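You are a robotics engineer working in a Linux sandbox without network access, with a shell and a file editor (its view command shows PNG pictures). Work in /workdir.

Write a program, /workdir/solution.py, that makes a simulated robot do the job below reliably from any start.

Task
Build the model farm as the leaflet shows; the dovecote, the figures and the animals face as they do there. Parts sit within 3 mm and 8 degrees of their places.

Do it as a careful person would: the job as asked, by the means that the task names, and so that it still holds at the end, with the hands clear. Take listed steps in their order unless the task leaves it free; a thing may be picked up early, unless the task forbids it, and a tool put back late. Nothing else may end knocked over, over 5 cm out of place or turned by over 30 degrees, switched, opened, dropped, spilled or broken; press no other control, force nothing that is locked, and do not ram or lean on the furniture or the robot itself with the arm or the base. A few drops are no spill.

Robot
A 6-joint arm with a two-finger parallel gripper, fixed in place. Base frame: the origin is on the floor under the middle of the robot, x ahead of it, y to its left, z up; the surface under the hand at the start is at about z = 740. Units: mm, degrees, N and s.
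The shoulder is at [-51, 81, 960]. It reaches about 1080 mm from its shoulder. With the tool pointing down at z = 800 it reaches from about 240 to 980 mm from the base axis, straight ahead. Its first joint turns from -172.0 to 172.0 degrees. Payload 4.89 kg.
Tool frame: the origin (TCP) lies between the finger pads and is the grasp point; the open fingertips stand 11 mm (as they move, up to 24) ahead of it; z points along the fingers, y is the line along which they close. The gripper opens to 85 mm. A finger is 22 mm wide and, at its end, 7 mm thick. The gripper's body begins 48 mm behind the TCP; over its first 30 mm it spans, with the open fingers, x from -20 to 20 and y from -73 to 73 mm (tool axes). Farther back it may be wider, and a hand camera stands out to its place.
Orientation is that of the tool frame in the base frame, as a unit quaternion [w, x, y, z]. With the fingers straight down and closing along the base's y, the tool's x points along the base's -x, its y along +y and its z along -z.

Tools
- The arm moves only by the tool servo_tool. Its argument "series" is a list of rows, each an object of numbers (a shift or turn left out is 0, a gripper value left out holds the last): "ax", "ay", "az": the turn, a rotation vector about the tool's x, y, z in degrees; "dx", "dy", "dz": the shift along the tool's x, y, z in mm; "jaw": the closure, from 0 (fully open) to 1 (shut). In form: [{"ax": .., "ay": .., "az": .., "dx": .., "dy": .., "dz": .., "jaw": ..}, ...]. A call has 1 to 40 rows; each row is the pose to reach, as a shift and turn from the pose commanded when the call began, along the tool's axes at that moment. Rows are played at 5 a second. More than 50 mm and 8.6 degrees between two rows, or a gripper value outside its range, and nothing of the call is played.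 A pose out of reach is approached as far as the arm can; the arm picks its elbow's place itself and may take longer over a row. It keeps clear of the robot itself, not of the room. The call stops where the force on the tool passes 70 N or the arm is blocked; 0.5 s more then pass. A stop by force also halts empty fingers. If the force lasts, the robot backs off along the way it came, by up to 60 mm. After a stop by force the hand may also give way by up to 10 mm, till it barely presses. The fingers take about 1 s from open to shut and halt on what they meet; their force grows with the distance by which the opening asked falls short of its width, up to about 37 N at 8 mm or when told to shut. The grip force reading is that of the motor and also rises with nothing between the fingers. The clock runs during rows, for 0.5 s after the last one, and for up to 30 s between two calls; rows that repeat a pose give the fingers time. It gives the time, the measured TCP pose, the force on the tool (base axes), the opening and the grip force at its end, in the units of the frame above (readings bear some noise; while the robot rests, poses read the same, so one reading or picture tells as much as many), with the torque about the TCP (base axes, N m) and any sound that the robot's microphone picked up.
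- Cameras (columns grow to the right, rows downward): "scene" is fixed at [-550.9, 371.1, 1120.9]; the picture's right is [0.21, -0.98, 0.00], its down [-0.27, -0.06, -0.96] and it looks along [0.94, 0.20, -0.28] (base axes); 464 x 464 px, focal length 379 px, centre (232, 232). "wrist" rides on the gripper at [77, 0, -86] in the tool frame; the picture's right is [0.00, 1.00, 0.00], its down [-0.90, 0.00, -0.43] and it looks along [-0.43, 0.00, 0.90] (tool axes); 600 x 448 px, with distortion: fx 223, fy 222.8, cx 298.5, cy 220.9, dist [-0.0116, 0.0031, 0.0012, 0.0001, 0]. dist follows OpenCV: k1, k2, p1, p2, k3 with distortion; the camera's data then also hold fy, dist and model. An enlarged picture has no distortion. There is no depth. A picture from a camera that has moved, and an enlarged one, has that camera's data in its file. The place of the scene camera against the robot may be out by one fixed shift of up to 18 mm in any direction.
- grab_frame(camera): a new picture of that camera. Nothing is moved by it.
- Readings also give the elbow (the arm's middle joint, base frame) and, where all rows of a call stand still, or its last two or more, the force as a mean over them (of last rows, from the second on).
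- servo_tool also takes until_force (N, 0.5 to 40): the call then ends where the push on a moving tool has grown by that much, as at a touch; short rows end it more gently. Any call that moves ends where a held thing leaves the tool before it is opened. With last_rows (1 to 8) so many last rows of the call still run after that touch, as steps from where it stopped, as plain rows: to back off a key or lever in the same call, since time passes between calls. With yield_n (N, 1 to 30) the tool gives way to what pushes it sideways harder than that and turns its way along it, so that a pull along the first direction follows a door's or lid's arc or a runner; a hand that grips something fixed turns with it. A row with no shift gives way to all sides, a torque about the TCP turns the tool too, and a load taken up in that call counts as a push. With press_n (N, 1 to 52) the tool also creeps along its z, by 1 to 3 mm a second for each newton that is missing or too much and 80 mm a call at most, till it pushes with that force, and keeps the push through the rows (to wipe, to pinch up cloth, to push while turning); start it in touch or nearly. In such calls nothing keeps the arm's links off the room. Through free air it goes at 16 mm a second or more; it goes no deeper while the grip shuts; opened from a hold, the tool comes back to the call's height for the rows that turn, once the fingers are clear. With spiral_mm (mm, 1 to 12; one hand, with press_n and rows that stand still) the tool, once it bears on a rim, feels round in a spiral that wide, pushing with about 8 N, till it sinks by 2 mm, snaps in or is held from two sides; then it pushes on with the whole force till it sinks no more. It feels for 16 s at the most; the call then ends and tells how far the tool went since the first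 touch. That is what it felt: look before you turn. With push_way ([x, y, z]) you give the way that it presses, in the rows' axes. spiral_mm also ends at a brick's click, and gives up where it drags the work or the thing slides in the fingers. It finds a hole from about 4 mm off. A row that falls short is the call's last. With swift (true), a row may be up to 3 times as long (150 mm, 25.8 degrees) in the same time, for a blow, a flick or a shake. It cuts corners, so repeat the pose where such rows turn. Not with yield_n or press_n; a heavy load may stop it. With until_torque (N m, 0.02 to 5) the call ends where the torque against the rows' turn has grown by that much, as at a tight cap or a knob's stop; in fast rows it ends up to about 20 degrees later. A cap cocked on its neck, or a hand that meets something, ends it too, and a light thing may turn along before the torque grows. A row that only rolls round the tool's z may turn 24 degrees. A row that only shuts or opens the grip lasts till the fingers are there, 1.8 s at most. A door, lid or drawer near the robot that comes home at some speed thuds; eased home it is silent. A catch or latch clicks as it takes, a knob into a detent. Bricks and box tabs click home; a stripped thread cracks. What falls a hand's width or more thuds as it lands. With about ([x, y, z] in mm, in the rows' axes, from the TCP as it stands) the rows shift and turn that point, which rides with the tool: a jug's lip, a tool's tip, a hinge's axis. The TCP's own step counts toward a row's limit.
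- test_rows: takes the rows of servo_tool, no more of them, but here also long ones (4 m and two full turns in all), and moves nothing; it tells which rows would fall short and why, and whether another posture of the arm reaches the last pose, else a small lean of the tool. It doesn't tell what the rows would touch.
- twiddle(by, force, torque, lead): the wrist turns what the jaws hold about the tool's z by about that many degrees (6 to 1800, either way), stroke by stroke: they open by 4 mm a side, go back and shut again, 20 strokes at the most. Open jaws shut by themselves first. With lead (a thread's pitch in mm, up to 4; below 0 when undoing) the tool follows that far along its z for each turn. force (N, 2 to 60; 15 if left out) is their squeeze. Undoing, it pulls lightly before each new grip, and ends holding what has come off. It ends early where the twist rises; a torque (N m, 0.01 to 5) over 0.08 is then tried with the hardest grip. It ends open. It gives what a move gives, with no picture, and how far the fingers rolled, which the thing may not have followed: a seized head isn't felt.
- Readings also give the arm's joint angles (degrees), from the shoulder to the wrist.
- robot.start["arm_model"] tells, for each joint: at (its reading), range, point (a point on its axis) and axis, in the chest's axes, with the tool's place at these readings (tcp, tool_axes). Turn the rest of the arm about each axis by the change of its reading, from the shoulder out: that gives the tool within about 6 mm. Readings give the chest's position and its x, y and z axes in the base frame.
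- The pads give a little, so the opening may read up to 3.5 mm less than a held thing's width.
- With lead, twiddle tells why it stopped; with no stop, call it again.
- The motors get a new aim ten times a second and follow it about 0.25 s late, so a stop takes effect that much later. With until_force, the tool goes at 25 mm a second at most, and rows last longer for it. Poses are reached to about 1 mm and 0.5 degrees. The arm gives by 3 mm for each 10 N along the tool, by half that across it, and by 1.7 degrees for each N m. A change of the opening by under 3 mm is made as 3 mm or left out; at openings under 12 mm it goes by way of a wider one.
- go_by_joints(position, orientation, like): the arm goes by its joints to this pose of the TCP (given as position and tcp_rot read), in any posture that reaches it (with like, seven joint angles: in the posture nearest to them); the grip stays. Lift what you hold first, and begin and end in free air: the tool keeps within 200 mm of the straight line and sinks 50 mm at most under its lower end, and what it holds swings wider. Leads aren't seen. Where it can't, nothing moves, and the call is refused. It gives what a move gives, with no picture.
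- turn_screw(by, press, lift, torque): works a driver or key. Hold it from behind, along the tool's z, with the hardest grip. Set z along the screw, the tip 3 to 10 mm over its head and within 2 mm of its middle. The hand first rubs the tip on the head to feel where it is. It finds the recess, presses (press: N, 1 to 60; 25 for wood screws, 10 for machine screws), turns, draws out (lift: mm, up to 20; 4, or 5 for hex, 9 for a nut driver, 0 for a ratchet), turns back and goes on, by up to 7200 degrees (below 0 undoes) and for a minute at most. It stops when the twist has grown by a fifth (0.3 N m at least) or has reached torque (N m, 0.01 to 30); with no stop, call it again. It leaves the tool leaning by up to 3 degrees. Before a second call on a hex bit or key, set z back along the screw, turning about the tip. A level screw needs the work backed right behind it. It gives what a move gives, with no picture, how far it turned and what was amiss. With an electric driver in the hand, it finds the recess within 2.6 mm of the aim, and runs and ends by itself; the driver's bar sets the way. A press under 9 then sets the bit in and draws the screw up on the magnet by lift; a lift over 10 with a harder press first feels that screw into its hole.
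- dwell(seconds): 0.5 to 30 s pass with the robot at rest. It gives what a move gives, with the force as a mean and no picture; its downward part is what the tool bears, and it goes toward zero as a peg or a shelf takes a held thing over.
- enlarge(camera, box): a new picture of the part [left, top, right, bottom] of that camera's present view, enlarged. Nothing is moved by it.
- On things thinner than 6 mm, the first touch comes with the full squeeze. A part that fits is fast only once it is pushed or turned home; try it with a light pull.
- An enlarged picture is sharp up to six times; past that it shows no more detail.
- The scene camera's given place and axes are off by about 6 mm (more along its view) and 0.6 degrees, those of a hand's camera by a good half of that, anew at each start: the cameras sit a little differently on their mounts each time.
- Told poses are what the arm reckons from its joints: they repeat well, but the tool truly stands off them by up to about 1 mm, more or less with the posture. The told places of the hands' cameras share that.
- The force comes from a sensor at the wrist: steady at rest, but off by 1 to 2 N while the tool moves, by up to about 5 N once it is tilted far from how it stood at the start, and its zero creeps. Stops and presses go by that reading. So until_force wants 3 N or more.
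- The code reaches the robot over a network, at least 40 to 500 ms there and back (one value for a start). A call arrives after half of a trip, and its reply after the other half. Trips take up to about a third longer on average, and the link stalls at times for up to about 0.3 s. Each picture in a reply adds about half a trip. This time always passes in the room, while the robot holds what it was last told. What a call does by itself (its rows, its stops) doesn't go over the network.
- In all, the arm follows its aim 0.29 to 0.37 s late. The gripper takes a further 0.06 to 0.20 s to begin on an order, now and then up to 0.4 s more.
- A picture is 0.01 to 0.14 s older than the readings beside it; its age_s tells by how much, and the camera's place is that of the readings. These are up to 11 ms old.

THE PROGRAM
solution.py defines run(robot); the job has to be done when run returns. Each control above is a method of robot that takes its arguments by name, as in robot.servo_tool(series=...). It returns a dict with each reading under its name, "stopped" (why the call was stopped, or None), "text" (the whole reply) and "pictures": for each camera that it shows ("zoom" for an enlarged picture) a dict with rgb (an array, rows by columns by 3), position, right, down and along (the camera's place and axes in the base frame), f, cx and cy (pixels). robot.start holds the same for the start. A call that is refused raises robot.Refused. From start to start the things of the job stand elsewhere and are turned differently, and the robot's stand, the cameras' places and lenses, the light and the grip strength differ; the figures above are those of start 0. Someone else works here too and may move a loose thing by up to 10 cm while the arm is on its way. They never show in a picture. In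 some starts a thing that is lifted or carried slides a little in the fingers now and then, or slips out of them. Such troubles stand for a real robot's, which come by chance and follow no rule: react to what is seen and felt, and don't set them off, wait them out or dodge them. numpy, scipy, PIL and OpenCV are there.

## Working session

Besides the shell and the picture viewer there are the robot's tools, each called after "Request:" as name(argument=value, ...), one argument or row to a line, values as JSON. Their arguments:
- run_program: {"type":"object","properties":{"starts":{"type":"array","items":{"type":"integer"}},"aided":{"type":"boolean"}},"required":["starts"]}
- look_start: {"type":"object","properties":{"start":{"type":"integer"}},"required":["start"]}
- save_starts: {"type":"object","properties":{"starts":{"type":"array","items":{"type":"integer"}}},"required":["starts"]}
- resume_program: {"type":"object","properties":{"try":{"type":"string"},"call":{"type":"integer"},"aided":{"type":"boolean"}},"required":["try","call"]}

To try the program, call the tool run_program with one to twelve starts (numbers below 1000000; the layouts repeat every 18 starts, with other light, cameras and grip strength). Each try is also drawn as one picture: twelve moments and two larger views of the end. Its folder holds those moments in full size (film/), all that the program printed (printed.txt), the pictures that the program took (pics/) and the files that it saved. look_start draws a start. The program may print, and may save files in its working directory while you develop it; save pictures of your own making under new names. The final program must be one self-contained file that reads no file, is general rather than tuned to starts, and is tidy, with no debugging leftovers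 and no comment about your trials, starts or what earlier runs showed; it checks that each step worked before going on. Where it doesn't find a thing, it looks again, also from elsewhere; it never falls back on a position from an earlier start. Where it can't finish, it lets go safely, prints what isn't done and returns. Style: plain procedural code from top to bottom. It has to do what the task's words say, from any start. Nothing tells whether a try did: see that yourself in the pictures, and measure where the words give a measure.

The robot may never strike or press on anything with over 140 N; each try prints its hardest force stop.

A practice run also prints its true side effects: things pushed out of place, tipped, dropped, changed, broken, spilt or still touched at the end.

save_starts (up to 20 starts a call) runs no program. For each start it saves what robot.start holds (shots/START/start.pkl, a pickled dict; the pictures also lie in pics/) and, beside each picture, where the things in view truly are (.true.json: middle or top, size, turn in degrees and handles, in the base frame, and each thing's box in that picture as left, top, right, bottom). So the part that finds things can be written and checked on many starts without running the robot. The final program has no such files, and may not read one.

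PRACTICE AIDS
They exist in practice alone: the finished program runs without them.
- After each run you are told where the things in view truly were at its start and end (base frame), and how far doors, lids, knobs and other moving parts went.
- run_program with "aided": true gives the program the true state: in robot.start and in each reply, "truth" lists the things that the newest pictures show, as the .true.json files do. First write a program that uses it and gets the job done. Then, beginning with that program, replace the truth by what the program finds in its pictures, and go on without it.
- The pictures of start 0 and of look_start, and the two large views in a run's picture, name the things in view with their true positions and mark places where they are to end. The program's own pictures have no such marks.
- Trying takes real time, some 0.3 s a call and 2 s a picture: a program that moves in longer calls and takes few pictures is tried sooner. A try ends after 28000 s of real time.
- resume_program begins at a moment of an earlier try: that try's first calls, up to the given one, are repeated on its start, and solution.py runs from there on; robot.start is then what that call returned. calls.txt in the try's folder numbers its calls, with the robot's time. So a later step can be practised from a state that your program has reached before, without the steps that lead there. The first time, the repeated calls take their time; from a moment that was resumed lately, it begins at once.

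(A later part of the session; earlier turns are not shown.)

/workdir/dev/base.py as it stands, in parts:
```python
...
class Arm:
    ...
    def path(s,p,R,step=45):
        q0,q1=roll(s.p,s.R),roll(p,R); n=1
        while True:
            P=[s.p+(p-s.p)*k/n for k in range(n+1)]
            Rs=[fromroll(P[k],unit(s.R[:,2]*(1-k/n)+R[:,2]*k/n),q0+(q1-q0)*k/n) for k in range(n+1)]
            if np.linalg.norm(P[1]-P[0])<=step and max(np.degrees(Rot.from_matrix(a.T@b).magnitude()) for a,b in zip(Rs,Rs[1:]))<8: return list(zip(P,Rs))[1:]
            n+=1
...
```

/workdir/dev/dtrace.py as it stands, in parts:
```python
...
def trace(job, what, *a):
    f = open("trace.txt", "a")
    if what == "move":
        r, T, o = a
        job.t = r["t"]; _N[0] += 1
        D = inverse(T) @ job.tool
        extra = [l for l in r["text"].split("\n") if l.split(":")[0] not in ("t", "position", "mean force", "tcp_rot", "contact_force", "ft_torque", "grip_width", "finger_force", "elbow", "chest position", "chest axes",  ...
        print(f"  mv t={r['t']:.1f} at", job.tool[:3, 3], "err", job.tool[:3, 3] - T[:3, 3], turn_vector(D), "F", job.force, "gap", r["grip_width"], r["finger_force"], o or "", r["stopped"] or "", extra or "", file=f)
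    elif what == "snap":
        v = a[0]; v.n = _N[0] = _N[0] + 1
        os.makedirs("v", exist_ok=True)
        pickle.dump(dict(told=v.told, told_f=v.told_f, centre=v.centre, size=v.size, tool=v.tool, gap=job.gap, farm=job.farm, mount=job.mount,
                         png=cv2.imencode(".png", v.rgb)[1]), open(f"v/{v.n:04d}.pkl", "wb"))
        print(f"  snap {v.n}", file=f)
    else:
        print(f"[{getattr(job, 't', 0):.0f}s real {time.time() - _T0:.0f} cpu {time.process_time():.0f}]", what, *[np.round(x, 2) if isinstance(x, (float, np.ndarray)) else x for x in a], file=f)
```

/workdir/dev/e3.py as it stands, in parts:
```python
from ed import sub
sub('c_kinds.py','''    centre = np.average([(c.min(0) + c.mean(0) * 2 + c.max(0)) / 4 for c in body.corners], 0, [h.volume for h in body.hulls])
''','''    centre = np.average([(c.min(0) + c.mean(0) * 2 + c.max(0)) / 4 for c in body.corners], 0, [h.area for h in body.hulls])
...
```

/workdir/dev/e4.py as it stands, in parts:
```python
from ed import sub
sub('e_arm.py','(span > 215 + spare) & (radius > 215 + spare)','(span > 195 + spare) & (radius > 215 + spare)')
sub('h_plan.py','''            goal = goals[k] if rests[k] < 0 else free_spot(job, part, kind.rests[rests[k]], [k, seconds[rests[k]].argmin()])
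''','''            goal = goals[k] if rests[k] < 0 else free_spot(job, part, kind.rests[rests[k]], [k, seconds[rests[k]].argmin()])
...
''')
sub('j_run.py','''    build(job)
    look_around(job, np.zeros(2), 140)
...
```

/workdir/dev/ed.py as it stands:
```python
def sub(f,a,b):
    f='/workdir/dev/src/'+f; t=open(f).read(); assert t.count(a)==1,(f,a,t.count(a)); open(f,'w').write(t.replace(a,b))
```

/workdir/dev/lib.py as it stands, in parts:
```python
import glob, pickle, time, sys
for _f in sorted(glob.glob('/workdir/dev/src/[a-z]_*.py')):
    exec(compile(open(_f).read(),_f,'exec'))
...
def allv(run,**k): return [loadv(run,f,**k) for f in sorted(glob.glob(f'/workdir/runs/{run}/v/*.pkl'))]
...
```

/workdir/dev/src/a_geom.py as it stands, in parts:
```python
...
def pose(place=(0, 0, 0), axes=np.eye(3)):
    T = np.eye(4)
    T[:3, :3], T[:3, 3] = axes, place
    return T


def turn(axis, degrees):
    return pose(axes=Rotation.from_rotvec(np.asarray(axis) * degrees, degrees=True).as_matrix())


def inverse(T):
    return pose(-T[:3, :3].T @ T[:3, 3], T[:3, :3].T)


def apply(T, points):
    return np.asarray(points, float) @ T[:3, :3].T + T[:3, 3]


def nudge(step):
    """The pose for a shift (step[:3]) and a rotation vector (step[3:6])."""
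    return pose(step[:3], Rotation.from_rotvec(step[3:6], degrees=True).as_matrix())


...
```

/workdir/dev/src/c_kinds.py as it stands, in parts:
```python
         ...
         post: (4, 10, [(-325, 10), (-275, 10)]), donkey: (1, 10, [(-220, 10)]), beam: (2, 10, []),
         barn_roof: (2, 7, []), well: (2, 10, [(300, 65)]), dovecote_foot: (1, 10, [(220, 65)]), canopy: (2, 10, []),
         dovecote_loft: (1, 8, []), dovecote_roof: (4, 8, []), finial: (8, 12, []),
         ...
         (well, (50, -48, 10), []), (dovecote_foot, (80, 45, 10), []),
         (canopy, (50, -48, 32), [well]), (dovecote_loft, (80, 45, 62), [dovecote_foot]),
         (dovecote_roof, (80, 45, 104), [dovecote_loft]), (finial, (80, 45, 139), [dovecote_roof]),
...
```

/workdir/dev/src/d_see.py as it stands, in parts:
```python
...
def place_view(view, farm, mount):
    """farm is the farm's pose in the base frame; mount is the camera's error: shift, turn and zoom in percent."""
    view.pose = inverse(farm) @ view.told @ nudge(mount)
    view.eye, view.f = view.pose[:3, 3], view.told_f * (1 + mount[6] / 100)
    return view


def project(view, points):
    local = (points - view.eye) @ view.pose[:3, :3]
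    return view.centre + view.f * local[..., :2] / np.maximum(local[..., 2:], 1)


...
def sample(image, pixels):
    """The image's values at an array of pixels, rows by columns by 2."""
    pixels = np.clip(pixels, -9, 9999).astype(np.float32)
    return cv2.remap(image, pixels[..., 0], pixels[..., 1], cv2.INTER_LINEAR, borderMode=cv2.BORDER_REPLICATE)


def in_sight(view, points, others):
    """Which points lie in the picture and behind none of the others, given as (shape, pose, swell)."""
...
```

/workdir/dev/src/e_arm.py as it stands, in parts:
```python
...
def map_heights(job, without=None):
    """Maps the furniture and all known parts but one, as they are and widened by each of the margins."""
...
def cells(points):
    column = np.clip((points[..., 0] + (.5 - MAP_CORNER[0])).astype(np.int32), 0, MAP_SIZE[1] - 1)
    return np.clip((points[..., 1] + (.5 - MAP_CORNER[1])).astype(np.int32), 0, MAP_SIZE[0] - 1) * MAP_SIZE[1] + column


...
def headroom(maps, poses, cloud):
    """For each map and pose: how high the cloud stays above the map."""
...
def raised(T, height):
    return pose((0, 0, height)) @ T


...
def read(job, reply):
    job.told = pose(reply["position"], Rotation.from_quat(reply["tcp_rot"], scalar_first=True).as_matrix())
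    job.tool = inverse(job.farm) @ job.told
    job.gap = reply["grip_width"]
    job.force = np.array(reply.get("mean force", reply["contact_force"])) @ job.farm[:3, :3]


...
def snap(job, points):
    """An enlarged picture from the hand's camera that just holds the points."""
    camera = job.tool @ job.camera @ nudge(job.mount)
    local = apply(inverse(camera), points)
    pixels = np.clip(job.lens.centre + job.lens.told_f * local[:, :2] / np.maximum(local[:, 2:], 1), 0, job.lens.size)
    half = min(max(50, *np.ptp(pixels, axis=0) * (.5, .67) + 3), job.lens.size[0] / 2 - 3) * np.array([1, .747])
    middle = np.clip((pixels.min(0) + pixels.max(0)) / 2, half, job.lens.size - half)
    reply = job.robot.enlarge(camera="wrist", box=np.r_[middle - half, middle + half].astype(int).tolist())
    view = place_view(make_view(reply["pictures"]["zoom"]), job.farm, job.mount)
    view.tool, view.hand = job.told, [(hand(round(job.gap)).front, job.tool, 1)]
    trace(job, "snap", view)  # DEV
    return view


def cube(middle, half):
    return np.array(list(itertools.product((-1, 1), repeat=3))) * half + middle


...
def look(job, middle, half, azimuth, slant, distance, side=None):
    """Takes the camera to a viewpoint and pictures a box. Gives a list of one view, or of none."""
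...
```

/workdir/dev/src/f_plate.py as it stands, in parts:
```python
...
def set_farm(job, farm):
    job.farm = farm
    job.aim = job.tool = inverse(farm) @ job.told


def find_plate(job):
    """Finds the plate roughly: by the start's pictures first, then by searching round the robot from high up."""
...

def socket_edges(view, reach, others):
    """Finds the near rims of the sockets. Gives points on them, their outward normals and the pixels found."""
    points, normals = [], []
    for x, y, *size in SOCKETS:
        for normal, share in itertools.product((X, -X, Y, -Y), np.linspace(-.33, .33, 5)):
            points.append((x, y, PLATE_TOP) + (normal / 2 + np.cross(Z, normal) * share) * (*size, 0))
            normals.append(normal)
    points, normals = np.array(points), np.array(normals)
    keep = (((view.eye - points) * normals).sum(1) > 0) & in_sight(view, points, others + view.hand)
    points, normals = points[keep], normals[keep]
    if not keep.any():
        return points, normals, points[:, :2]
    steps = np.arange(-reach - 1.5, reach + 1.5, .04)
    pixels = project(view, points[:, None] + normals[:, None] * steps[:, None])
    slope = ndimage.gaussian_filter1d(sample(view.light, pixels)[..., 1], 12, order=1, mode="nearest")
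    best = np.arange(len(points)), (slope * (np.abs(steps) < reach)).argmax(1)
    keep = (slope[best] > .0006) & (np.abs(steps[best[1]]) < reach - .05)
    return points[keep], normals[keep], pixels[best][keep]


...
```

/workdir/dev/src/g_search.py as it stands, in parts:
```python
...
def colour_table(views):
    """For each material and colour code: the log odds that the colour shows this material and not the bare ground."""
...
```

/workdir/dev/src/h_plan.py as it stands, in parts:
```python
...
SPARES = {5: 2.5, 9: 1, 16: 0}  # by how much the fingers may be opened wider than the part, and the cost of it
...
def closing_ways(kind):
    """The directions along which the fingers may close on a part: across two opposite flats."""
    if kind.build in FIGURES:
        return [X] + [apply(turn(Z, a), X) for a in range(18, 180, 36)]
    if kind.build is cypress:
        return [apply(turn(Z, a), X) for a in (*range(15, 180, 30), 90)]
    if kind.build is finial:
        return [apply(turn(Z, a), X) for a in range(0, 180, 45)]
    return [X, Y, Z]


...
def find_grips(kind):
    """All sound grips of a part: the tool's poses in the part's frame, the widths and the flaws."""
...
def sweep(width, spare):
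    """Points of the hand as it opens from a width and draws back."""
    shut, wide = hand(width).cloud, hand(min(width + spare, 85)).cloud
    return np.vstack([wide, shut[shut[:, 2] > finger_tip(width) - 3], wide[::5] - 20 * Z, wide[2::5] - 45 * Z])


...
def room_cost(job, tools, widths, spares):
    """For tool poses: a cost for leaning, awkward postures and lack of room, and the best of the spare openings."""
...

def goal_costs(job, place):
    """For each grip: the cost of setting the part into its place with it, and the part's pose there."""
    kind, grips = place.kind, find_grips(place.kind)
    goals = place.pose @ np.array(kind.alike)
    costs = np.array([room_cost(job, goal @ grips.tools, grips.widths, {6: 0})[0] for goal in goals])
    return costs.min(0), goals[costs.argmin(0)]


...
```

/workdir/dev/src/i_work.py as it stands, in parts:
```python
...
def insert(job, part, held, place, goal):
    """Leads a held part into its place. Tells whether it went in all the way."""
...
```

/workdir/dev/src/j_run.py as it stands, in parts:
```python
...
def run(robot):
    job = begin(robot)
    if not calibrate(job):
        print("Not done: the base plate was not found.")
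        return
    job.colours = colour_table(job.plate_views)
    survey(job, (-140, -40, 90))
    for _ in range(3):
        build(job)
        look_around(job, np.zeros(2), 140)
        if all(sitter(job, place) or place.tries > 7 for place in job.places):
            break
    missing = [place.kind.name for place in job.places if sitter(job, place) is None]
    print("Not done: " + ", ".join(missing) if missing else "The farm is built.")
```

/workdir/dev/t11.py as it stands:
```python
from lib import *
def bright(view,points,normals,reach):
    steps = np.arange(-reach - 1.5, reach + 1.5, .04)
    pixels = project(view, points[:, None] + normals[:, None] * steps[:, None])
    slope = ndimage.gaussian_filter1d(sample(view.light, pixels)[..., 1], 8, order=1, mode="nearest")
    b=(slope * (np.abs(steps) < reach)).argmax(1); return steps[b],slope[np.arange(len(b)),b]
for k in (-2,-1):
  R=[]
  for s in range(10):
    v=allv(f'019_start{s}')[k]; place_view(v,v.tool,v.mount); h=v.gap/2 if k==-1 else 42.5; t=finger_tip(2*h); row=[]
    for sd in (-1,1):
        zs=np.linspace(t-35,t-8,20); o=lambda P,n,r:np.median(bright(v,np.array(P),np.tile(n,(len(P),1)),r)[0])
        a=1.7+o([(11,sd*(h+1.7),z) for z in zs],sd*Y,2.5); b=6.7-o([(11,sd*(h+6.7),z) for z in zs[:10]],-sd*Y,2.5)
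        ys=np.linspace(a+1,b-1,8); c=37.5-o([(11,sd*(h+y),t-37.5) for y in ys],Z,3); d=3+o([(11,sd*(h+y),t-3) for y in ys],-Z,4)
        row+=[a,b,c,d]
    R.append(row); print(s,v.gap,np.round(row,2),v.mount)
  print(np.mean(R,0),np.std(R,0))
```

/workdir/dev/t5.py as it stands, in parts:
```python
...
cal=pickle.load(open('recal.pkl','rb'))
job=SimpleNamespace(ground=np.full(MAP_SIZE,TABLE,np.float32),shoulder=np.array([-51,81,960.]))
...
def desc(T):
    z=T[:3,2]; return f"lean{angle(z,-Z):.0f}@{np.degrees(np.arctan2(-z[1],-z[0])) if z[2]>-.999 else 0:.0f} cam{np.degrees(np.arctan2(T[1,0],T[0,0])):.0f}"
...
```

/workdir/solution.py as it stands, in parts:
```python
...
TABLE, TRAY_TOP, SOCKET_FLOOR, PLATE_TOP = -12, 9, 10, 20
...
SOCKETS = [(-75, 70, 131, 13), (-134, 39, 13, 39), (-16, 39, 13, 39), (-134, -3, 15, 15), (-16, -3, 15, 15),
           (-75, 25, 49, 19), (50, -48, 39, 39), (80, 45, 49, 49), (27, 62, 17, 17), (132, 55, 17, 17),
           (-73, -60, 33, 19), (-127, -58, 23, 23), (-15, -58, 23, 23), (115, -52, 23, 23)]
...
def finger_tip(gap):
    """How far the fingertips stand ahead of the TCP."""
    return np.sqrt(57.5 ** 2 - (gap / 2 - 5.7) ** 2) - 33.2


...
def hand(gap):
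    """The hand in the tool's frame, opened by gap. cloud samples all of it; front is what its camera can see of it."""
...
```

```bash
cd /workdir/dev; cat > /tmp/e.py <<'EOF'
import sys; sys.path.insert(0,'/workdir/dev')
from ed import sub
t=open('/workdir/dev/src/f_plate.py').read()
i=t.index('def socket_edges')
t=t[:i]+'''def socket_rims(view):
    """Points on the near rims of the sockets that the view shows, and the ways from them into the green."""
    points, normals = [], []
    for x, y, *size in SOCKETS:
        for normal, share in itertools.product((X, -X, Y, -Y), np.linspace(-.33, .33, 5)):
            points.append((x, y, PLATE_TOP) + (normal / 2 + np.cross(Z, normal) * share) * (*size, 0))
            normals.append(normal)
    points, normals = np.array(points), np.array(normals)
    keep = (((view.eye - points) * normals).sum(1) > 0) & in_sight(view, points, view.hand)
    return points[keep], normals[keep]


def stripe_borders():
    """Points round the light stripes on the open fingers, in the tool's frame, and the ways from them into these."""
    top, rows = finger_tip(85) - 37.1, []
    for side in (-1, 1):
        rows += [(11, side * 44.17, z, 0, side, 0) for z in np.linspace(top + 2, top + 29, 60)]
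        rows += [(11, side * 49.23, z, 0, -side, 0) for z in np.linspace(top + 2, top + 15, 40)]
        rows += [(11, side * y, top, 0, 0, 1) for y in np.linspace(45.2, 48.2, 50)]
    return np.hsplit(np.array(rows), 2)


def bright_edges(view, points, normals, reach):
    """Looks near the points for where it gets brighter along the normals. Gives the points and normals for which it
    does, and the pixels."""
    if not len(points):
        return points, normals, points[:, :2]
    steps = np.arange(-reach - 1.5, reach + 1.5, .04)
    pixels = project(view, points[:, None] + normals[:, None] * steps[:, None])
    slope = ndimage.gaussian_filter1d(sample(view.light, pixels)[..., 1], 10, order=1, mode="nearest")
    best = np.arange(len(points)), (slope * (np.abs(steps) < reach)).argmax(1)
    keep = (slope[best] > .0006) & (np.abs(steps[best[1]]) < reach - .05)
    return points[keep], normals[keep], pixels[best][keep]


def edge_misses(view, points, normals, pixels, facing):
    """How far the edges seen lie from the points, measured in the faces that bear them."""
    rays = np.c_[(pixels - view.centre) / view.f, np.ones(len(pixels))] @ view.pose[:3, :3].T
    lengths = (points - view.eye) @ facing / (rays @ facing)
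    return ((view.eye + rays * lengths[:, None] - points) * normals).sum(1)


def solve_mount(job, views, fingers):
    """Solves for the plate's pose and the hand camera's true place. Tells whether all the edges agree."""
    rough, guess = job.farm, np.zeros(13)

    def misses(x):
        rows = [edge_misses(place_view(view, rough @ nudge(x), x[6:]), *edges, Z) for view, edges in zip(views, rims)]
        return np.concatenate(rows + [edge_misses(place_view(fingers, fingers.tool, x[6:]), *stripes, X),
                                      x[6:] / (40, 40, 60, 4, 4, 4, 3)])

    for reach, close in ((9, 0), (8, 0), (5, 0), (3, 0), (1.5, 2.5), (1.2, 1.5), (1, 1)):
        rims = [bright_edges(place_view(view, rough @ nudge(guess), guess[6:]), *socket_rims(view), reach) for view in views]
        stripes = bright_edges(place_view(fingers, fingers.tool, guess[6:]), *stripe_borders(), close)
        fit = least_squares(misses, guess, loss="cauchy", f_scale=max(reach, close) / 4)
        guess = fit.x
    set_farm(job, rough @ nudge(guess[:6] * (1, 1, 1, 0, 0, 1)))
    job.mount = guess[6:]
    for view in views:
        place_view(view, job.farm, job.mount)
    trace(job, "calibrated", guess, len(fit.fun), len(stripes[0]), np.median(np.abs(fit.fun)))  # DEV
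    return sum(len(edges[0]) for edges in rims) > 250 and np.median(np.abs(fit.fun)) < .3


def calibrate(job):
    """Pictures the plate from several sides, and the fingers; from that, sets up the farm's frame, the camera and
    the colours. Tells whether it worked."""
    views = [find_plate(job)]
    if views[0] is None:
        return False
    fingers = snap(job, apply(job.tool, cube((0, 0, finger_tip(85) - 19), (13, 54, 23))))
    map_heights(job)
    for azimuth, slant, side in ((-135, 35, 180), (-90, 40, -90), (-45, 35, 0), (45, 25, 60), (0, 0, -60)):
        views += look(job, PLATE_TOP * Z, (150, 85, 0), azimuth, slant, 290, side)
    if not solve_mount(job, views, fingers):
        return False
    job.colours = colour_table(views)
    return True
'''
open('/workdir/dev/src/f_plate.py','w').write(t)
sub('j_run.py','''    job.colours = colour_table(job.plate_views)
''','')
sub('c_kinds.py','canopy: (2, 10, [])','canopy: (2, 14, [])')
sub('c_kinds.py','(canopy, (50, -48, 32), [well])','(canopy, (50, -48, 28), [well])')
sub('h_plan.py','for a in (*range(15, 180, 30), 90)]','for a in range(15, 180, 30)]')
EOF
python /tmp/e.py
cat > t12.py <<'EOF'
from lib import *
from t11b import bright
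def trace(job,w,*a): print(w,*a)
import lib; lib.trace=trace
for s in range(10):
    vs=allv(f'019_start{s}'); job=SimpleNamespace(farm=vs[1].farm,told=vs[1].tool)
    views=vs[:6]
    for v in views: v.hand=[(hand(round(v.gap)).front,inverse(job.farm)@v.tool,1)]
    old=vs[-1].mount.copy(); oldf=vs[-1].farm
    ok=solve_mount(job,views,vs[-2])
    v=vs[-1]; out=[]
    for m in (old,job.mount):
        place_view(v,v.tool,m); h=v.gap/2; t=finger_tip(2*h); row=[]
        for sd in (-1,1):
            zs=np.linspace(t-35,t-8,20); o=lambda P,n,r:np.median(bright(v,np.array(P),np.tile(n,(len(P),1)),r)[0])
            a=1.7+o([(11,sd*(h+1.7),z) for z in zs],sd*Y,2.5); c=37.5-o([(11,sd*(h+y),t-37.5) for y in np.linspace(a+1,a+4,8)],Z,3); row+=[a,c]
        out.append(np.round(row,2))
    print(s,ok,'dmount',job.mount-old,'dfarm',(inverse(oldf)@job.farm)[:3,3],*out)
EOF
sed -n '1,5p' t11.py > t11b.py; python t12.py
```

```text
calibrated [ 0.78 -1.42 -0.03  0.09 -0.04 -0.04 -0.24 -2.75  1.57 -0.14 -0.09  0.02  0.07] 1065 300 0.05655050785502169Traceback (most recent call last):
  File "/workdir/dev/t12.py", line 16, in <module>
    a=1.7+o([(11,sd*(h+1.7),z) for z in zs],sd*Y,2.5); c=37.5-o([(11,sd*(h+y),t-37.5) for y in np.linspace(a+1,a+4,8)],Z,3); row+=[a,c]
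          ~^^^^^^^^^^^^^^^^^^^^^^^^^^^^^^^^^^^^^^^^^^
  File "/workdir/dev/t12.py", line 15, in <lambda>
    zs=np.linspace(t-35,t-8,20); o=lambda P,n,r:np.median(bright(v,np.array(P),np.tile(n,(len(P),1)),r)[0])
                                                          ~~~~~~~~~~~~~~~~~~~~~~~~~~~~~~~~~~~~~~~~~~~~~^^^
TypeError: 'NoneType' object is not subscriptable
```

```bash
cd /workdir/dev; sed -n '1,6p' t11.py > t11b.py; python t12.py | cut -c1-220
```

```text
calibrated [ 0.78 -1.42 -0.03  0.09 -0.04 -0.04 -0.24 -2.75  1.57 -0.14 -0.09  0.02  0.07] 1065 300 0.05655050785502169
0 True dmount [-0.52 -0.56  0.03 -0.07  0.07  0.05  0.07] dfarm [ 0.02  0.04 -0.38] [ 0.92 37.64  1.92 37.56] [ 1.42 36.96  1.62 36.96]
calibrated [ 2.08  2.   -0.67 -0.06  0.03  0.04  1.39  2.54 -2.57  0.08 -0.26  0.07  0.  ] 1076 300 0.06410511483898773
1 True dmount [ 0.31  0.39 -0.12  0.04 -0.05 -0.   -0.02] dfarm [ 0.02 -0.01  0.25] [ 1.98 36.44  1.38 36.36] [ 1.7  36.96  1.54 36.88]
calibrated [ 4.51 -2.08 -0.36 -0.08  0.05  0.09  0.36  2.34 -5.38 -0.01 -0.47 -0.21 -0.14] 1080 300 0.09873200311798769
2 True dmount [ 1.18 -0.14  0.27 -0.03 -0.18 -0.06 -0.14] dfarm [ 0.02 -0.07  0.06] [ 2.5  37.08  0.62 37.12] [ 1.7  36.96  1.46 36.92]
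calibrated [ 7.64  1.03 -0.29  0.05 -0.01  0.01 -2.12  2.26  9.68 -0.2  -0.03 -0.32 -0.01] 1012 300 0.0627896163434869
3 True dmount [ 0.57  0.02 -0.3   0.   -0.09 -0.02  0.1 ] dfarm [ 0.02 -0.04  0.  ] [ 2.18 36.8   1.14 36.68] [ 1.78 36.92  1.58 36.8 ]
calibrated [ 0.37 -0.67 -0.17 -0.02 -0.04  0.01  0.44 -0.91 -3.33  0.07 -0.06 -0.24 -0.25] 1056 300 0.0963817116973047
4 True dmount [-0.6  -0.28  0.17 -0.03  0.09  0.04 -0.02] dfarm [ 0.    0.04 -0.25] [ 1.18 36.76  2.38 36.84] [ 1.66 36.36  2.02 36.48]
calibrated [ 1.09 -4.54 -0.02  0.14  0.08  0.02 -3.71 -4.55 -0.18 -0.1   0.1   0.1  -0.18] 1082 300 0.08851891378667176
5 True dmount [-0.65 -0.88  0.27 -0.1   0.1   0.05  0.03] dfarm [ 0.03  0.03 -0.54] [ 0.9  38.08  1.94 38.08] [ 1.48 37.    1.58 37.08]
calibrated [ 2.15 -2.51  0.23  0.12 -0.12  0.04 -1.87  2.13 -0.48  0.59 -0.21  0.17 -0.27] 1083 300 0.058716330682791806
6 True dmount [-0.3   0.76  0.28  0.09  0.05  0.01 -0.2 ] dfarm [-0.04  0.04  0.35] [ 1.58 36.24  1.9  36.16] [ 1.62 37.04  1.54 37.  ]
calibrated [ 3.36  0.01  0.14  0.02 -0.07  0.14 -0.71 -1.11  4.55  0.03 -0.17 -0.11 -0.13] 1041 300 0.06035753705852187
7 True dmount [ 0.02  1.15 -0.15  0.13  0.01 -0.04 -0.14] dfarm [-0.08  0.05  0.71] [ 1.94 35.48  1.74 35.52] [ 1.7  36.92  1.62 36.92]
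calibrated [ 4.42 -1.74  0.08 -0.07  0.1   0.06 -2.55 -0.92  3.04 -0.31 -0.24 -0.26 -0.26] 1039 300 0.05934749174235776
8 True dmount [-0.37 -0.07  1.03  0.01  0.06  0.02 -0.32] dfarm [-0.01  0.01 -0.2 ] [ 1.34 37.52  1.94 37.52] [ 1.58 37.08  1.62 37.12]
calibrated [-0.55  2.4  -0.51  0.07 -0.11 -0.02  1.96 -1.28  2.06 -0.05  0.05 -0.02  0.05] 1053 300 0.08649353273162319
9 True dmount [-0.53 -0.88 -0.54 -0.1   0.07  0.05  0.32] dfarm [ 0.06  0.05 -0.59] [ 1.06 37.86  1.98 37.84] [ 1.66 36.96  1.7  37.02]
```

```bash
cd /workdir/dev; cat t5.py; cat tr.py | head -30
```

```text
import os; os.environ['OMP_NUM_THREADS']=os.environ['OPENBLAS_NUM_THREADS']='1'
from lib import *
cv2.setNumThreads(1)
cal=pickle.load(open('recal.pkl','rb'))
job=SimpleNamespace(ground=np.full(MAP_SIZE,TABLE,np.float32),shoulder=np.array([-51,81,960.]))
raise_heights(job.ground,solid(furniture()+leaflet()),np.eye(4)); job.lawn=model(plate(),area=1e4); job.lawn=trimmed(job.lawn,job.lawn.rim.at[:,2]>19); job.plate=np.eye(4); job.parts,job.places=make_parts(job.lawn)
def desc(T):
    z=T[:3,2]; return f"lean{angle(z,-Z):.0f}@{np.degrees(np.arctan2(-z[1],-z[0])) if z[2]>-.999 else 0:.0f} cam{np.degrees(np.arctan2(T[1,0],T[0,0])):.0f}"
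verbose='v' in sys.argv
for s in map(int,[a for a in sys.argv[1:] if a!='v']):
    job.farm=cal[s][0]; t0=time.time(); out=[]
    for p,T in zip(job.parts,pickle.load(open(f'ref/poses{s}.pkl','rb'))): p.pose=T; p.place=None
    for place in job.places:
        part=[p for p in job.parts if p.kind is place.kind and p.place is None][0]
        for hop in range(5):
            t=time.time(); pl=find_plan(job,part,place)
            if pl is None: out.append(f'{part.kind.name} NONE'); break
            line=f"{part.kind.name} c{pl.cost:.1f} w{pl.width}+{pl.spare} at{pl.grip[:3,3].round()} pick {desc(part.pose@pl.grip)} put {desc(pl.goal@pl.grip)}"+('' if pl.final else f' REST{pl.goal[:2,3].round()} t{angle(pl.goal[:3,2],Z):.0f}')
            if verbose or pl.cost>9: out.append(line+(f' {time.time()-t:.1f}s' if verbose else ''))
            part.pose=pl.goal
            if pl.final: break
        part.pose=place.pose; part.place=place
    print(s,f'{time.time()-t0:.0f}s'); print('   '+'\n   '.join(out),flush=True)
import json,glob,numpy as np
def truth(s):
    d={}
    for f in sorted(glob.glob(f'/workdir/shots/{s}/pics/*.true.json')):
        for t in json.load(open(f))['things']: d[(t['name'],tuple(t['centre']))]=t
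    return list(d.values())
def W(c): return np.array([(c[0]-c[1])*.70711,(c[0]+c[1])*.70711,c[2]-752])
def origin(s):
    for t in truth(s):
        if t['name']=='long barn wall': w=W(t['centre']); return np.array([round((w[0]+275+10)/50)*50-10,round((w[1]-80-5)/50)*50+5,0])
if __name__=='__main__':
  for s in range(18):
    o=origin(s); out=[]
    for t in truth(s):
        p=W(t['centre'])-o; y=(t['yaw']+45+180)%360-180; n=t['name'].replace('barn ','').replace('model ','').replace('dovecote ','d').split()[-1] if 'wall' not in t['name'] else t['name'][:2]
        if abs(y)<3 and t['tilt']==0 and n in('lo','post','dfoot','cypress','well','dloft','droof'): continue
        out.append(f"{n}({p[0]:.0f},{p[1]:.0f},{t['foot_top_z'][0]-752:.0f}..{t['foot_top_z'][1]-752:.0f},y{y:.0f}"+(f",t{t['tilt']})" if t['tilt'] else ')'))
    print(s,o[:2],' '.join(out))
```

```bash
cd /workdir/dev; cat > /tmp/e.py <<'EOF'
import sys; sys.path.insert(0,'/workdir/dev')
from ed import sub
sub('h_plan.py','''    return [X, Y, Z]
''','''    return [Y] if kind.build in (donkey, sheep) else [X, Y, Z]
''')
sub('h_plan.py','''def goal_costs(job, place):''','''def blind(job, tools, spot):
    """For each tool pose: whether something stands between the hand's camera and the spot."""
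    eyes = (tools @ job.camera)[:, None, :3, 3]
    line = spot + (eyes - spot) * np.linspace(.1, 1, 25)[:, None]
    return (line[..., 2] < job.heights.take(cells(line))).any(1)


def goal_costs(job, place):''')
sub('h_plan.py','''    costs = np.array([room_cost(job, goal @ grips.tools, grips.widths, {6: 0})[0] for goal in goals])
''','''    mouth = place.pose[:3, 3] + (kind.depth + 5) * Z
    costs = np.array([room_cost(job, goal @ grips.tools, grips.widths, {6: 0})[0]
                      + 1.5 * blind(job, raised(goal @ grips.tools, kind.depth), mouth) for goal in goals])
''')
sub('e_arm.py','''    trace(job, "snap", view)  # DEV''','''    trace(job, "snap", view, reply)  # DEV''')
EOF
python /tmp/e.py
sed -i 's/gap=job.gap, farm=job.farm, mount=job.mount,/gap=job.gap, farm=job.farm, mount=job.mount, truth=a[1].get("truth"),/' dtrace.py
sed -i "s/^def desc/_v=loadv('019_start0',sorted(glob.glob('..\/runs\/019_start0\/v\/*.pkl'))[0]); job.camera=inverse(_v.tool)@_v.told\ndef desc/" t5.py
(python t5.py v 1 > p_a.out &  python t5.py v 17 > p_b.out; wait); cat p_a.out; grep -E "sheep|donkey|cypress" p_b.out
```

```text
1 41s
   short wall c0.7 w38+16 at[ 0.  0. 43.] pick lean0@0 cam0 put lean0@0 cam180 2.9s
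   short wall c0.7 w12+16 at[ 0.  0. 44.] pick lean0@0 cam-72 put lean0@0 cam-90 0.3s
   long wall c0.7 w12+16 at[ 0.  0. 44.] pick lean0@0 cam-0 put lean0@0 cam0 2.4s
   post c2.3 w14+16 at[ 0.  0. 42.] pick lean0@0 cam-0 put lean0@0 cam-90 2.2s
   post c2.3 w14+16 at[ 0.  0. 42.] pick lean0@0 cam-90 put lean0@0 cam-90 0.4s
   donkey c7.0 w17+16 at[ 5.  0. 73.] pick lean0@0 cam-180 put lean0@0 cam180 1.3s
   beam c3.0 w18+16 at[ 0.  0. 31.] pick lean0@0 cam177 put lean0@0 cam0 2.1s
   barn roof c3.1 w18+16 at[ 0.  0. 57.] pick lean0@0 cam113 put lean0@0 cam180 1.7s
   well c5.7 w38+16 at[-4. -0. 42.] pick lean15@180 cam-0 put lean15@-180 cam0 2.7s
   dovecote foot c2.7 w48+16 at[ 0. -5. 45.] pick lean15@-90 cam-90 put lean15@-90 cam-90 3.4s
   canopy c27.2 w40+16 at[ 0. 26. 40.] pick lean40@-71 cam-71 put lean27@30 cam-150 REST[ -16. -120.] t78 2.6s
   canopy c10.0 w40+16 at[-0. 15. 59.] pick lean33@-150 cam30 put lean45@-90 cam-90 0.2s
   dovecote loft c1.1 w48+16 at[ 0. -0. 37.] pick lean0@0 cam177 put lean0@0 cam0 3.1s
   dovecote roof c2.7 w56+16 at[-0.  0. 33.] pick lean0@0 cam-137 put lean0@0 cam0 2.2s
   finial c4.2 w14+16 at[-0. -0. 41.] pick lean0@0 cam-101 put lean0@0 cam-0 1.8s
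   cypress c16.4 w19+16 at[ 0. -1. 94.] pick lean15@-74 cam-74 put lean15@-165 cam-165 3.9s
   cypress c7.5 w24+16 at[-2. -6. 53.] pick lean30@-105 cam75 put lean30@-15 cam165 0.4s
   sheep NONE
   shepherd c1.4 w19+16 at[-0. -0. 44.] pick lean0@0 cam-39 put lean0@0 cam-72 2.2s
   flower seller c4.5 w14+16 at[-0. -0. 73.] pick lean0@0 cam108 put lean0@0 cam108 2.5s
   hen keeper c3.4 w19+16 at[-0. -0. 44.] pick lean0@0 cam-36 put lean0@0 cam-36 2.3s
   donkey c7.0 w17+16 at[ 5.  0. 73.] pick lean1@0 cam-46 put lean0@0 cam180 1.4s
   cypress c12.7 w15+16 at[  0.  -0. 105.] pick lean0@0 cam77 put lean0@0 cam-15 3.6s
   cypress c4.0 w24+16 at[-7. -2. 64.] pick lean15@-165 cam-165 put lean15@15 cam15 0.5s
   sheep NONE
```

```bash
cd /workdir/dev; cat t8.py; cat > t13.py <<'EOF'
exec(open('t5.py').read().split('verbose=')[0])
s=int(sys.argv[1]); job.farm=cal[s][0]
for p,T in zip(job.parts,pickle.load(open(f'ref/poses{s}.pkl','rb'))): p.pose=T
for i in map(int,sys.argv[2:]):
    for p,pl in list(zip(job.parts,job.places))[:i]: p.pose=pl.pose
    part,place=job.parts[i],job.places[i]; kind=part.kind; g=find_grips(kind); map_heights(job,part)
    direct,goals=goal_costs(job,place); pick,sp=room_cost(job,part.pose@g.tools,g.widths,SPARES)
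    bl=blind(job,raised(goals@g.tools,kind.depth),place.pose[:3,3]+(kind.depth+5)*Z)
    print(kind.name,len(g.tools),part.pose[:3,3])
    for k in np.argsort(g.flaws+np.minimum(direct,20)+np.minimum(pick,20))[:14]:
        print(f'  w{g.widths[k]} flaw{g.flaws[k]:.1f} goal{direct[k]:.1f} blind{bl[k]} pick{pick[k]:.1f}',g.tools[k][:3,3],g.tools[k][:3,1],desc(goals[k]@g.tools[k]))
EOF
python t13.py 1 8 14 16
```

```text
exec(open('t5.py').read().split("verbose=")[0])
s=int(sys.argv[1]); i=int(sys.argv[2]); job.farm=cal[s][0]
for p,T,pl,n in zip(job.parts,pickle.load(open(f'ref/poses{s}.pkl','rb')),job.places,range(99)): p.pose=T if n>=i else pl.pose
part,place=job.parts[i],job.places[i]; map_heights(job,part); g=find_grips(part.kind)
print(part.pose, len(g.tools)); direct,goals=goal_costs(job,place); tools=part.pose@g.tools
c,sp=room_cost(job,tools,g.widths,SPARES)
lean=np.degrees(np.arccos(-tools[:,2,2])); fit=reachable(job,tools,6)
sel=np.flatnonzero((lean<float(sys.argv[3]))&np.isfinite(direct))
for k in sel[np.argsort((c+g.flaws+direct)[sel])][:25]:
    print(g.tools[k][:3,3].round(),desc(tools[k]),'w',g.widths[k],f'flaw{g.flaws[k]:.1f} goal{direct[k]:.1f} pick{c[k]:.1f}',sp[k],fit[k],np.round(posture(job,tools[k])[0]),headroom(job.wide,tools[k][None],sweep(g.widths[k],9))[:,0])
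well 9138 [299.87  64.97   0.22]
  w38 flaw2.1 goal0.8 blindFalse pick2.8 [-3.68 -0.   42.32] [0. 1. 0.] lean15@-180 cam180
  w38 flaw2.1 goal0.8 blindFalse pick2.8 [-3.68 -0.   42.32] [-0. -1. -0.] lean15@-180 cam0
  w38 flaw1.7 goal1.4 blindFalse pick2.8 [-2.9  -0.   39.42] [0. 1. 0.] lean15@-180 cam180
  w38 flaw1.7 goal1.4 blindFalse pick2.8 [-2.9  -0.   39.42] [-0. -1. -0.] lean15@-180 cam0
  w38 flaw2.4 goal1.2 blindFalse pick2.8 [ 5.36 -0.   39.5 ] [0. 1. 0.] lean15@-180 cam180
  w38 flaw2.4 goal1.2 blindFalse pick2.8 [ 5.36 -0.   39.5 ] [-0. -1. -0.] lean15@-180 cam0
  w38 flaw2.9 goal0.8 blindFalse pick2.8 [ 4.58 -0.   42.4 ] [0. 1. 0.] lean15@-180 cam180
  w38 flaw2.9 goal0.8 blindFalse pick2.8 [ 4.58 -0.   42.4 ] [-0. -1. -0.] lean15@-180 cam0
  w38 flaw3.0 goal0.8 blindFalse pick2.8 [-4.46 -0.   45.22] [-0. -1. -0.] lean15@-180 cam0
  w38 flaw3.0 goal0.8 blindFalse pick2.8 [-4.46 -0.   45.22] [0. 1. 0.] lean15@-180 cam180
  w38 flaw3.3 goal0.8 blindFalse pick2.8 [-17.65  -0.    40.37] [-0. -1. -0.] lean15@-0 cam180
  w38 flaw3.3 goal0.8 blindFalse pick2.8 [-17.65  -0.    40.37] [0. 1. 0.] lean15@-0 cam-0
  w38 flaw2.8 goal2.1 blindFalse pick2.1 [-1.47 -0.   41.54] [-0. -1. -0.] lean30@-0 cam180
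  w38 flaw3.7 goal0.8 blindFalse pick2.8 [ 3.8 -0.  45.3] [0. 1. 0.] lean15@-180 cam180
cypress 8804 [374.87  10.06   0.27]
  w19 flaw9.9 goal3.8 blindTrue pick2.8 [ 0.13 -0.69 93.58] [0.97 0.26 0.  ] lean15@-165 cam15
  w19 flaw9.9 goal3.8 blindTrue pick2.8 [ 0.13 -0.69 93.58] [-0.97 -0.26 -0.  ] lean15@-165 cam-165
  w20 flaw10.4 goal5.4 blindTrue pick0.8 [-0.18 -0.67 93.54] [-0.97  0.26  0.  ] lean15@165 cam165
  w20 flaw10.4 goal6.6 blindFalse pick0.8 [-0.18 -0.67 93.54] [ 0.97 -0.26 -0.  ] lean15@165 cam-15
  w21 flaw8.2 goal7.8 blindTrue pick2.8 [ 1.13  0.32 86.58] [ 0.26 -0.97 -0.  ] lean15@-165 cam15
  w21 flaw8.5 goal7.8 blindTrue pick2.8 [-0.31  1.08 86.76] [0.97 0.26 0.  ] lean15@-165 cam15
  w21 flaw8.2 goal9.0 blindTrue pick2.8 [ 1.13  0.32 86.58] [-0.26  0.97  0.  ] lean15@-165 cam-165
  w21 flaw8.5 goal9.0 blindTrue pick2.8 [-0.31  1.08 86.76] [-0.97 -0.26 -0.  ] lean15@-165 cam-165
  w20 flaw10.1 goal7.8 blindTrue pick2.8 [-0.61 -0.25 93.39] [ 0.26 -0.97 -0.  ] lean15@-165 cam15
  w20 flaw10.1 goal7.8 blindTrue pick2.8 [-0.61 -0.25 93.39] [-0.26  0.97  0.  ] lean15@-165 cam-165
  w24 flaw2.4 goalinf blindTrue pick0.8 [-6.93 -1.87 63.65] [ 0.26 -0.97 -0.  ] lean15@-165 cam15
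  w24 flaw2.4 goalinf blindTrue pick0.8 [-6.93 -1.87 63.65] [-0.26  0.97  0.  ] lean15@-165 cam-165
  w24 flaw2.5 goalinf blindFalse pick0.8 [-0.41 -1.54 65.99] [-0.97  0.26  0.  ] lean15@-105 cam-105
  w24 flaw2.5 goalinf blindFalse pick0.8 [-0.41 -1.54 65.99] [ 0.97 -0.26 -0.  ] lean15@-105 cam75
sheep 3070 [324.88 -70.01   0.49]
  w17 flaw2.2 goalinf blindFalse pick0.0 [ 6.48  0.   51.23] [0. 1. 0.] lean0@0 cam180
  w17 flaw2.2 goalinf blindFalse pick0.0 [ 6.48  0.   51.23] [-0. -1. -0.] lean0@0 cam0
  w17 flaw2.0 goalinf blindFalse pick0.4 [ 3.48  0.   48.23] [-0. -1. -0.] lean0@0 cam0
  w17 flaw1.9 goalinf blindFalse pick1.0 [ 3.48  0.   45.23] [0. 1. 0.] lean0@0 cam180
  w17 flaw1.9 goalinf blindFalse pick1.0 [ 3.48  0.   45.23] [-0. -1. -0.] lean0@0 cam0
  w17 flaw1.6 goalinf blindFalse pick1.3 [ 3.48  0.   41.23] [0. 1. 0.] lean0@0 cam180
  w17 flaw2.0 goalinf blindFalse pick1.0 [ 3.48  0.   48.23] [0. 1. 0.] lean0@0 cam180
  w17 flaw1.6 goalinf blindFalse pick1.5 [ 3.48  0.   41.23] [-0. -1. -0.] lean0@0 cam0
  w17 flaw3.1 goalinf blindFalse pick0.0 [ 6.48  0.   54.23] [-0. -1. -0.] lean0@0 cam0
  w17 flaw3.1 goalinf blindFalse pick0.0 [ 6.48  0.   54.23] [0. 1. 0.] lean0@0 cam180
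  w17 flaw3.6 goalinf blindFalse pick0.0 [14.48  0.   51.23] [-0. -1. -0.] lean0@0 cam0
  w17 flaw3.6 goalinf blindFalse pick0.0 [14.48  0.   51.23] [0. 1. 0.] lean0@0 cam180
  w17 flaw3.3 goalinf blindFalse pick0.4 [14.48  0.   48.23] [-0. -1. -0.] lean0@0 cam0
  w17 flaw3.3 goalinf blindFalse pick0.4 [14.48  0.   48.23] [0. 1. 0.] lean0@0 cam180
```

```bash
cd /workdir/dev; cat > /tmp/e.py <<'EOF'
import sys; sys.path.insert(0,'/workdir/dev')
from ed import sub
sub('h_plan.py','''    return [Y] if kind.build in (donkey, sheep) else [X, Y, Z]
''','''    return [X, Y, Z]
''')
EOF
python /tmp/e.py; cat > t14.py <<'EOF'
exec(open('t5.py').read().split('verbose=')[0])
s=1; job.farm=cal[s][0]
for p,T in zip(job.parts,pickle.load(open(f'ref/poses{s}.pkl','rb'))): p.pose=T
i=14
for p,pl in list(zip(job.parts,job.places))[:i]: p.pose=pl.pose
part,place=job.parts[i],job.places[i]; map_heights(job,part)
for yaw in (15,-15,165,195,45,225,-45,135):
  for lean in (-30,-22,-15,-8,0,8,15,22,30):
    row=[]
    for lane in (-7,-5,-3,0,3,5,7):
        zs=np.arange(30,100,2.)
        tools=np.array([place.pose@pose(z*Z)@turn(Z,yaw)@turn(X,180)@turn(Y,lean)@pose((lane,0,-finger_tip(24))) for z in zs])
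        r=headroom(job.wide,tools,sweep(24,6))
        ok=(r[0]>1.2); ok3=r[1]>1.2
        row.append(f"{zs[ok.argmax()] if ok.any() else 0:.0f}/{zs[ok3.argmax()] if ok3.any() else 0:.0f}")
    print(yaw,lean,desc(tools[0]),*row,blind(job,raised(tools[15:16],10),place.pose[:3,3]+15*Z))
EOF
python t14.py | head -40; python t13.py 17 8 | head -6
```

```text
15 -30 lean30@15 cam15 0/0 0/0 0/0 0/0 0/0 0/0 0/0 [ True]
15 -22 lean22@15 cam15 98/98 98/0 0/0 0/0 0/0 0/0 0/0 [ True]
15 -15 lean15@15 cam15 84/88 90/94 94/98 0/0 0/0 0/0 0/0 [ True]
15 -8 lean8@15 cam15 78/80 80/82 82/88 92/0 0/0 0/0 0/0 [ True]
15 0 lean0@0 cam15 76/78 50/76 64/76 78/86 90/0 0/0 0/0 [ True]
15 8 lean8@-165 cam15 78/82 70/78 54/70 52/54 74/74 74/0 0/0 [ True]
15 15 lean15@-165 cam15 82/84 78/80 72/76 60/70 54/58 54/56 52/0 [ True]
15 22 lean22@-165 cam15 84/86 80/86 76/80 74/74 70/72 62/70 58/0 [False]
15 30 lean30@-165 cam15 86/90 84/86 80/82 80/80 78/78 76/76 72/76 [False]
-15 -30 lean30@-15 cam-15 0/0 98/0 0/0 0/0 0/0 0/0 0/0 [ True]
-15 -22 lean22@-15 cam-15 86/88 88/90 88/94 94/98 0/0 0/0 0/0 [ True]
-15 -15 lean15@-15 cam-15 82/82 84/84 84/84 86/92 92/0 0/0 0/0 [ True]
-15 -8 lean8@-15 cam-15 60/92 68/80 80/80 82/82 82/90 90/98 98/0 [ True]
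-15 0 lean0@0 cam-15 94/94 76/94 62/78 62/76 76/78 78/80 78/92 [ True]
-15 8 lean8@165 cam-15 96/98 92/98 84/92 70/80 66/66 66/72 72/74 [ True]
-15 15 lean15@165 cam-15 0/0 98/0 90/98 82/90 72/82 68/72 68/68 [ True]
-15 22 lean22@165 cam-15 0/0 0/0 96/0 88/96 84/88 76/82 72/76 [False]
-15 30 lean30@165 cam-15 0/0 0/0 0/0 94/98 90/94 86/88 82/84 [False]
165 -30 lean30@165 cam165 82/84 84/88 90/94 94/98 0/0 0/0 0/0 [ True]
165 -22 lean22@165 cam165 70/78 78/82 82/88 88/96 96/0 0/0 0/0 [ True]
165 -15 lean15@165 cam165 68/68 68/76 76/80 82/90 90/98 98/0 0/0 [ True]
165 -8 lean8@165 cam165 72/74 66/72 66/66 66/80 84/92 92/98 96/98 [ True]
165 0 lean0@0 cam165 78/0 90/90 90/90 90/90 70/90 76/94 94/94 [ True]
165 8 lean8@-15 cam165 98/0 90/98 82/96 96/96 80/96 96/96 96/96 [False]
165 15 lean15@-15 cam165 0/0 0/0 92/0 86/0 84/84 84/0 82/0 [False]
165 22 lean22@-15 cam165 0/0 0/0 0/0 94/0 88/94 88/0 86/0 [False]
165 30 lean30@-15 cam165 0/0 0/0 0/0 0/0 0/0 98/0 90/0 [False]
195 -30 lean30@-165 cam-165 90/90 90/90 92/92 82/94 82/84 84/86 86/90 [ True]
195 -22 lean22@-165 cam-165 74/0 76/76 76/76 78/78 78/80 80/86 84/86 [ True]
195 -15 lean15@-165 cam-165 62/0 62/62 62/62 64/70 72/76 78/82 82/84 [ True]
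195 -8 lean8@-165 cam-165 0/0 74/0 74/74 52/54 56/70 70/78 80/82 [ True]
195 0 lean0@0 cam-165 0/0 0/0 90/0 78/86 48/76 50/76 76/78 [ True]
195 8 lean8@15 cam-165 0/0 0/0 0/0 92/0 82/88 80/82 78/80 [ True]
195 15 lean15@15 cam-165 0/0 0/0 0/0 0/0 94/98 90/94 84/88 [False]
195 22 lean22@15 cam-165 0/0 0/0 0/0 0/0 0/0 98/0 98/98 [False]
195 30 lean30@15 cam-165 0/0 0/0 0/0 0/0 0/0 0/0 0/0 [False]
45 -30 lean30@45 cam45 0/0 0/0 0/0 0/0 0/0 0/0 0/0 [False]
45 -22 lean22@45 cam45 0/0 0/0 0/0 0/0 0/0 0/0 0/0 [False]
45 -15 lean15@45 cam45 0/0 0/0 0/0 0/0 0/0 0/0 0/0 [False]
45 -8 lean8@45 cam45 0/0 0/0 0/0 0/0 0/0 0/0 0/0 [False]
well 9138 [299.5   65.07  -0.04]
  w38 flaw1.5 goal0.0 blindFalse pick0.0 [ 0.   -0.   39.82] [0. 1. 0.] lean0@0 cam180
  w38 flaw2.0 goal0.0 blindFalse pick0.0 [ 0.   -0.   42.82] [0. 1. 0.] lean0@0 cam180
  w38 flaw2.7 goal0.0 blindFalse pick0.0 [-11.    -0.    39.82] [0. 1. 0.] lean0@0 cam180
  w38 flaw2.7 goal0.0 blindFalse pick0.0 [ 0.   -0.   45.32] [-0. -1. -0.] lean0@0 cam0
  w38 flaw2.7 goal0.0 blindFalse pick0.0 [ 0.   -0.   45.32] [0. 1. 0.] lean0@0 cam180
```

```bash
cd /workdir/dev; cat x_probe.py | head -60; cat x_cal.py; python - <<'EOF'
import pickle,numpy as np
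np.set_printoptions(suppress=True,precision=0,linewidth=200)
for s in (1,17,4,7,12):
    P=pickle.load(open(f'ref/poses{s}.pkl','rb')); print(s,[P[i][:3,3] for i in (14,15,16)])
EOF
```

```text
def run(robot):
    job = begin(robot); calibrate(job); job.colours = colour_table(job.plate_views)
    survey(job, (-140, -40))
    f = open("probe.txt", "w")
    for build, zs in ((donkey, (20, 27, 34, 40, 46, 52)), (sheep, (20, 25, 30, 35, 39))):
        part = [p for p in job.parts if p.kind.build is build][-1]
        map_heights(job, part)
        for zc in zs:
            cands = []
            for lean in (75, 60, 50):
                for side in (-1, 1):
                    for flip in (1, -1):
                        z = apply(turn(X, side * lean), -Z); y = X * flip; x = np.cross(y, z); up = x * np.sign(x[2])
                        corner = np.array([3, -np.sign(z[1]) * 4.5, zc])
                        cands.append(part.pose @ pose(corner - 11 * up - z * finger_tip(42), np.c_[x, y, z]))
            cands = np.array(cands)
            ok = reachable(job, cands, 6) & reachable(job, raised(cands, 70)) & (headroom(job.wide, cands, sweep(50, 16))[0] > 2)
            if not ok.any():
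                print(build.__name__, zc, "no room", file=f, flush=True); continue
            tool = cands[ok.argmax()]; back = tool @ pose(-40 * Z)
            if np.linalg.norm(job.tool[:3, 3] - back[:3, 3]) > 20 or angle(job.tool[:3, 0], back[:3, 0]) > 20:
                map_heights(job); travel(job, clear_of_all(job, back, 70), 70); map_heights(job, part)
            there = move(job, glide(job, job.tool, back, 8) + glide(job, back, tool, 5) + [tool] * 2, until_force=5)
            set_jaw(job, 0)
            print(build.__name__, "corner z", zc, "lean", round(angle(tool[:3, 2], -Z)), there, "width", job.gap, job.force, file=f, flush=True)
            picture_of(job, part.kind, part.pose, 10)
            set_jaw(job, 70)
            move(job, glide(job, job.tool, back, 10) + [back])
        map_heights(job); go(job, clear_of_all(job, job.tool, 85))
    # drag
    part = [p for p in job.parts if p.kind.build is beam][-1]
    top = apply(part.pose, (0, 0, 6)) + 6 * Z
    way = part.pose[:3, 1] * np.sign(part.pose[1, 1])
    tool = pose(top + Z * (finger_tip(0) + 6), np.c_[way, np.cross(-Z, way), -Z])
    if not reachable(job, tool, 10): tool = tool @ turn(Z, 180)
    travel(job, tool, 0)
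    feel(job, -Z, [.7] * 16, 3)
    print("touch", job.tool[:3, 3] - tool[:3, 3], job.force, file=f)
    start = job.tool
    move(job, [pose(way * d) @ start for d in (0, 0, 3, 6, 9, 12, 15, 15, 15)], press_n=6)
    print("dragged", job.tool[:3, 3] - start[:3, 3], job.force, file=f)
    go(job, raised(job.tool, 60))
    old = part.pose; lose(part); look_around(job, top, 100)
    print("beam moved", part.pose[:3, 3] - old[:3, 3], file=f, flush=True)
def run(robot):
    job = begin(robot); calibrate(job)
    for gap in (85, 30):
        set_jaw(job, gap)
        snap(job, apply(job.tool, cube((0, 0, finger_tip(gap) - 19), (13, gap / 2 + 12, 23))))
1 [array([375.,  10.,   0.]), array([375.,  80.,   0.]), array([325., -70.,   0.])]
17 [array([375.,  10.,   1.]), array([375.,  80.,  -0.]), array([325., -70.,   1.])]
4 [array([375.,  10.,   0.]), array([375.,  80.,   0.]), array([325., -70.,   0.])]
7 [array([375.,  10.,  -0.]), array([375.,  80.,  -0.]), array([ 300., -122.,    0.])]
12 [array([375.,  10.,   0.]), array([375.,  80.,   0.]), array([325., -70.,  -0.])]
```

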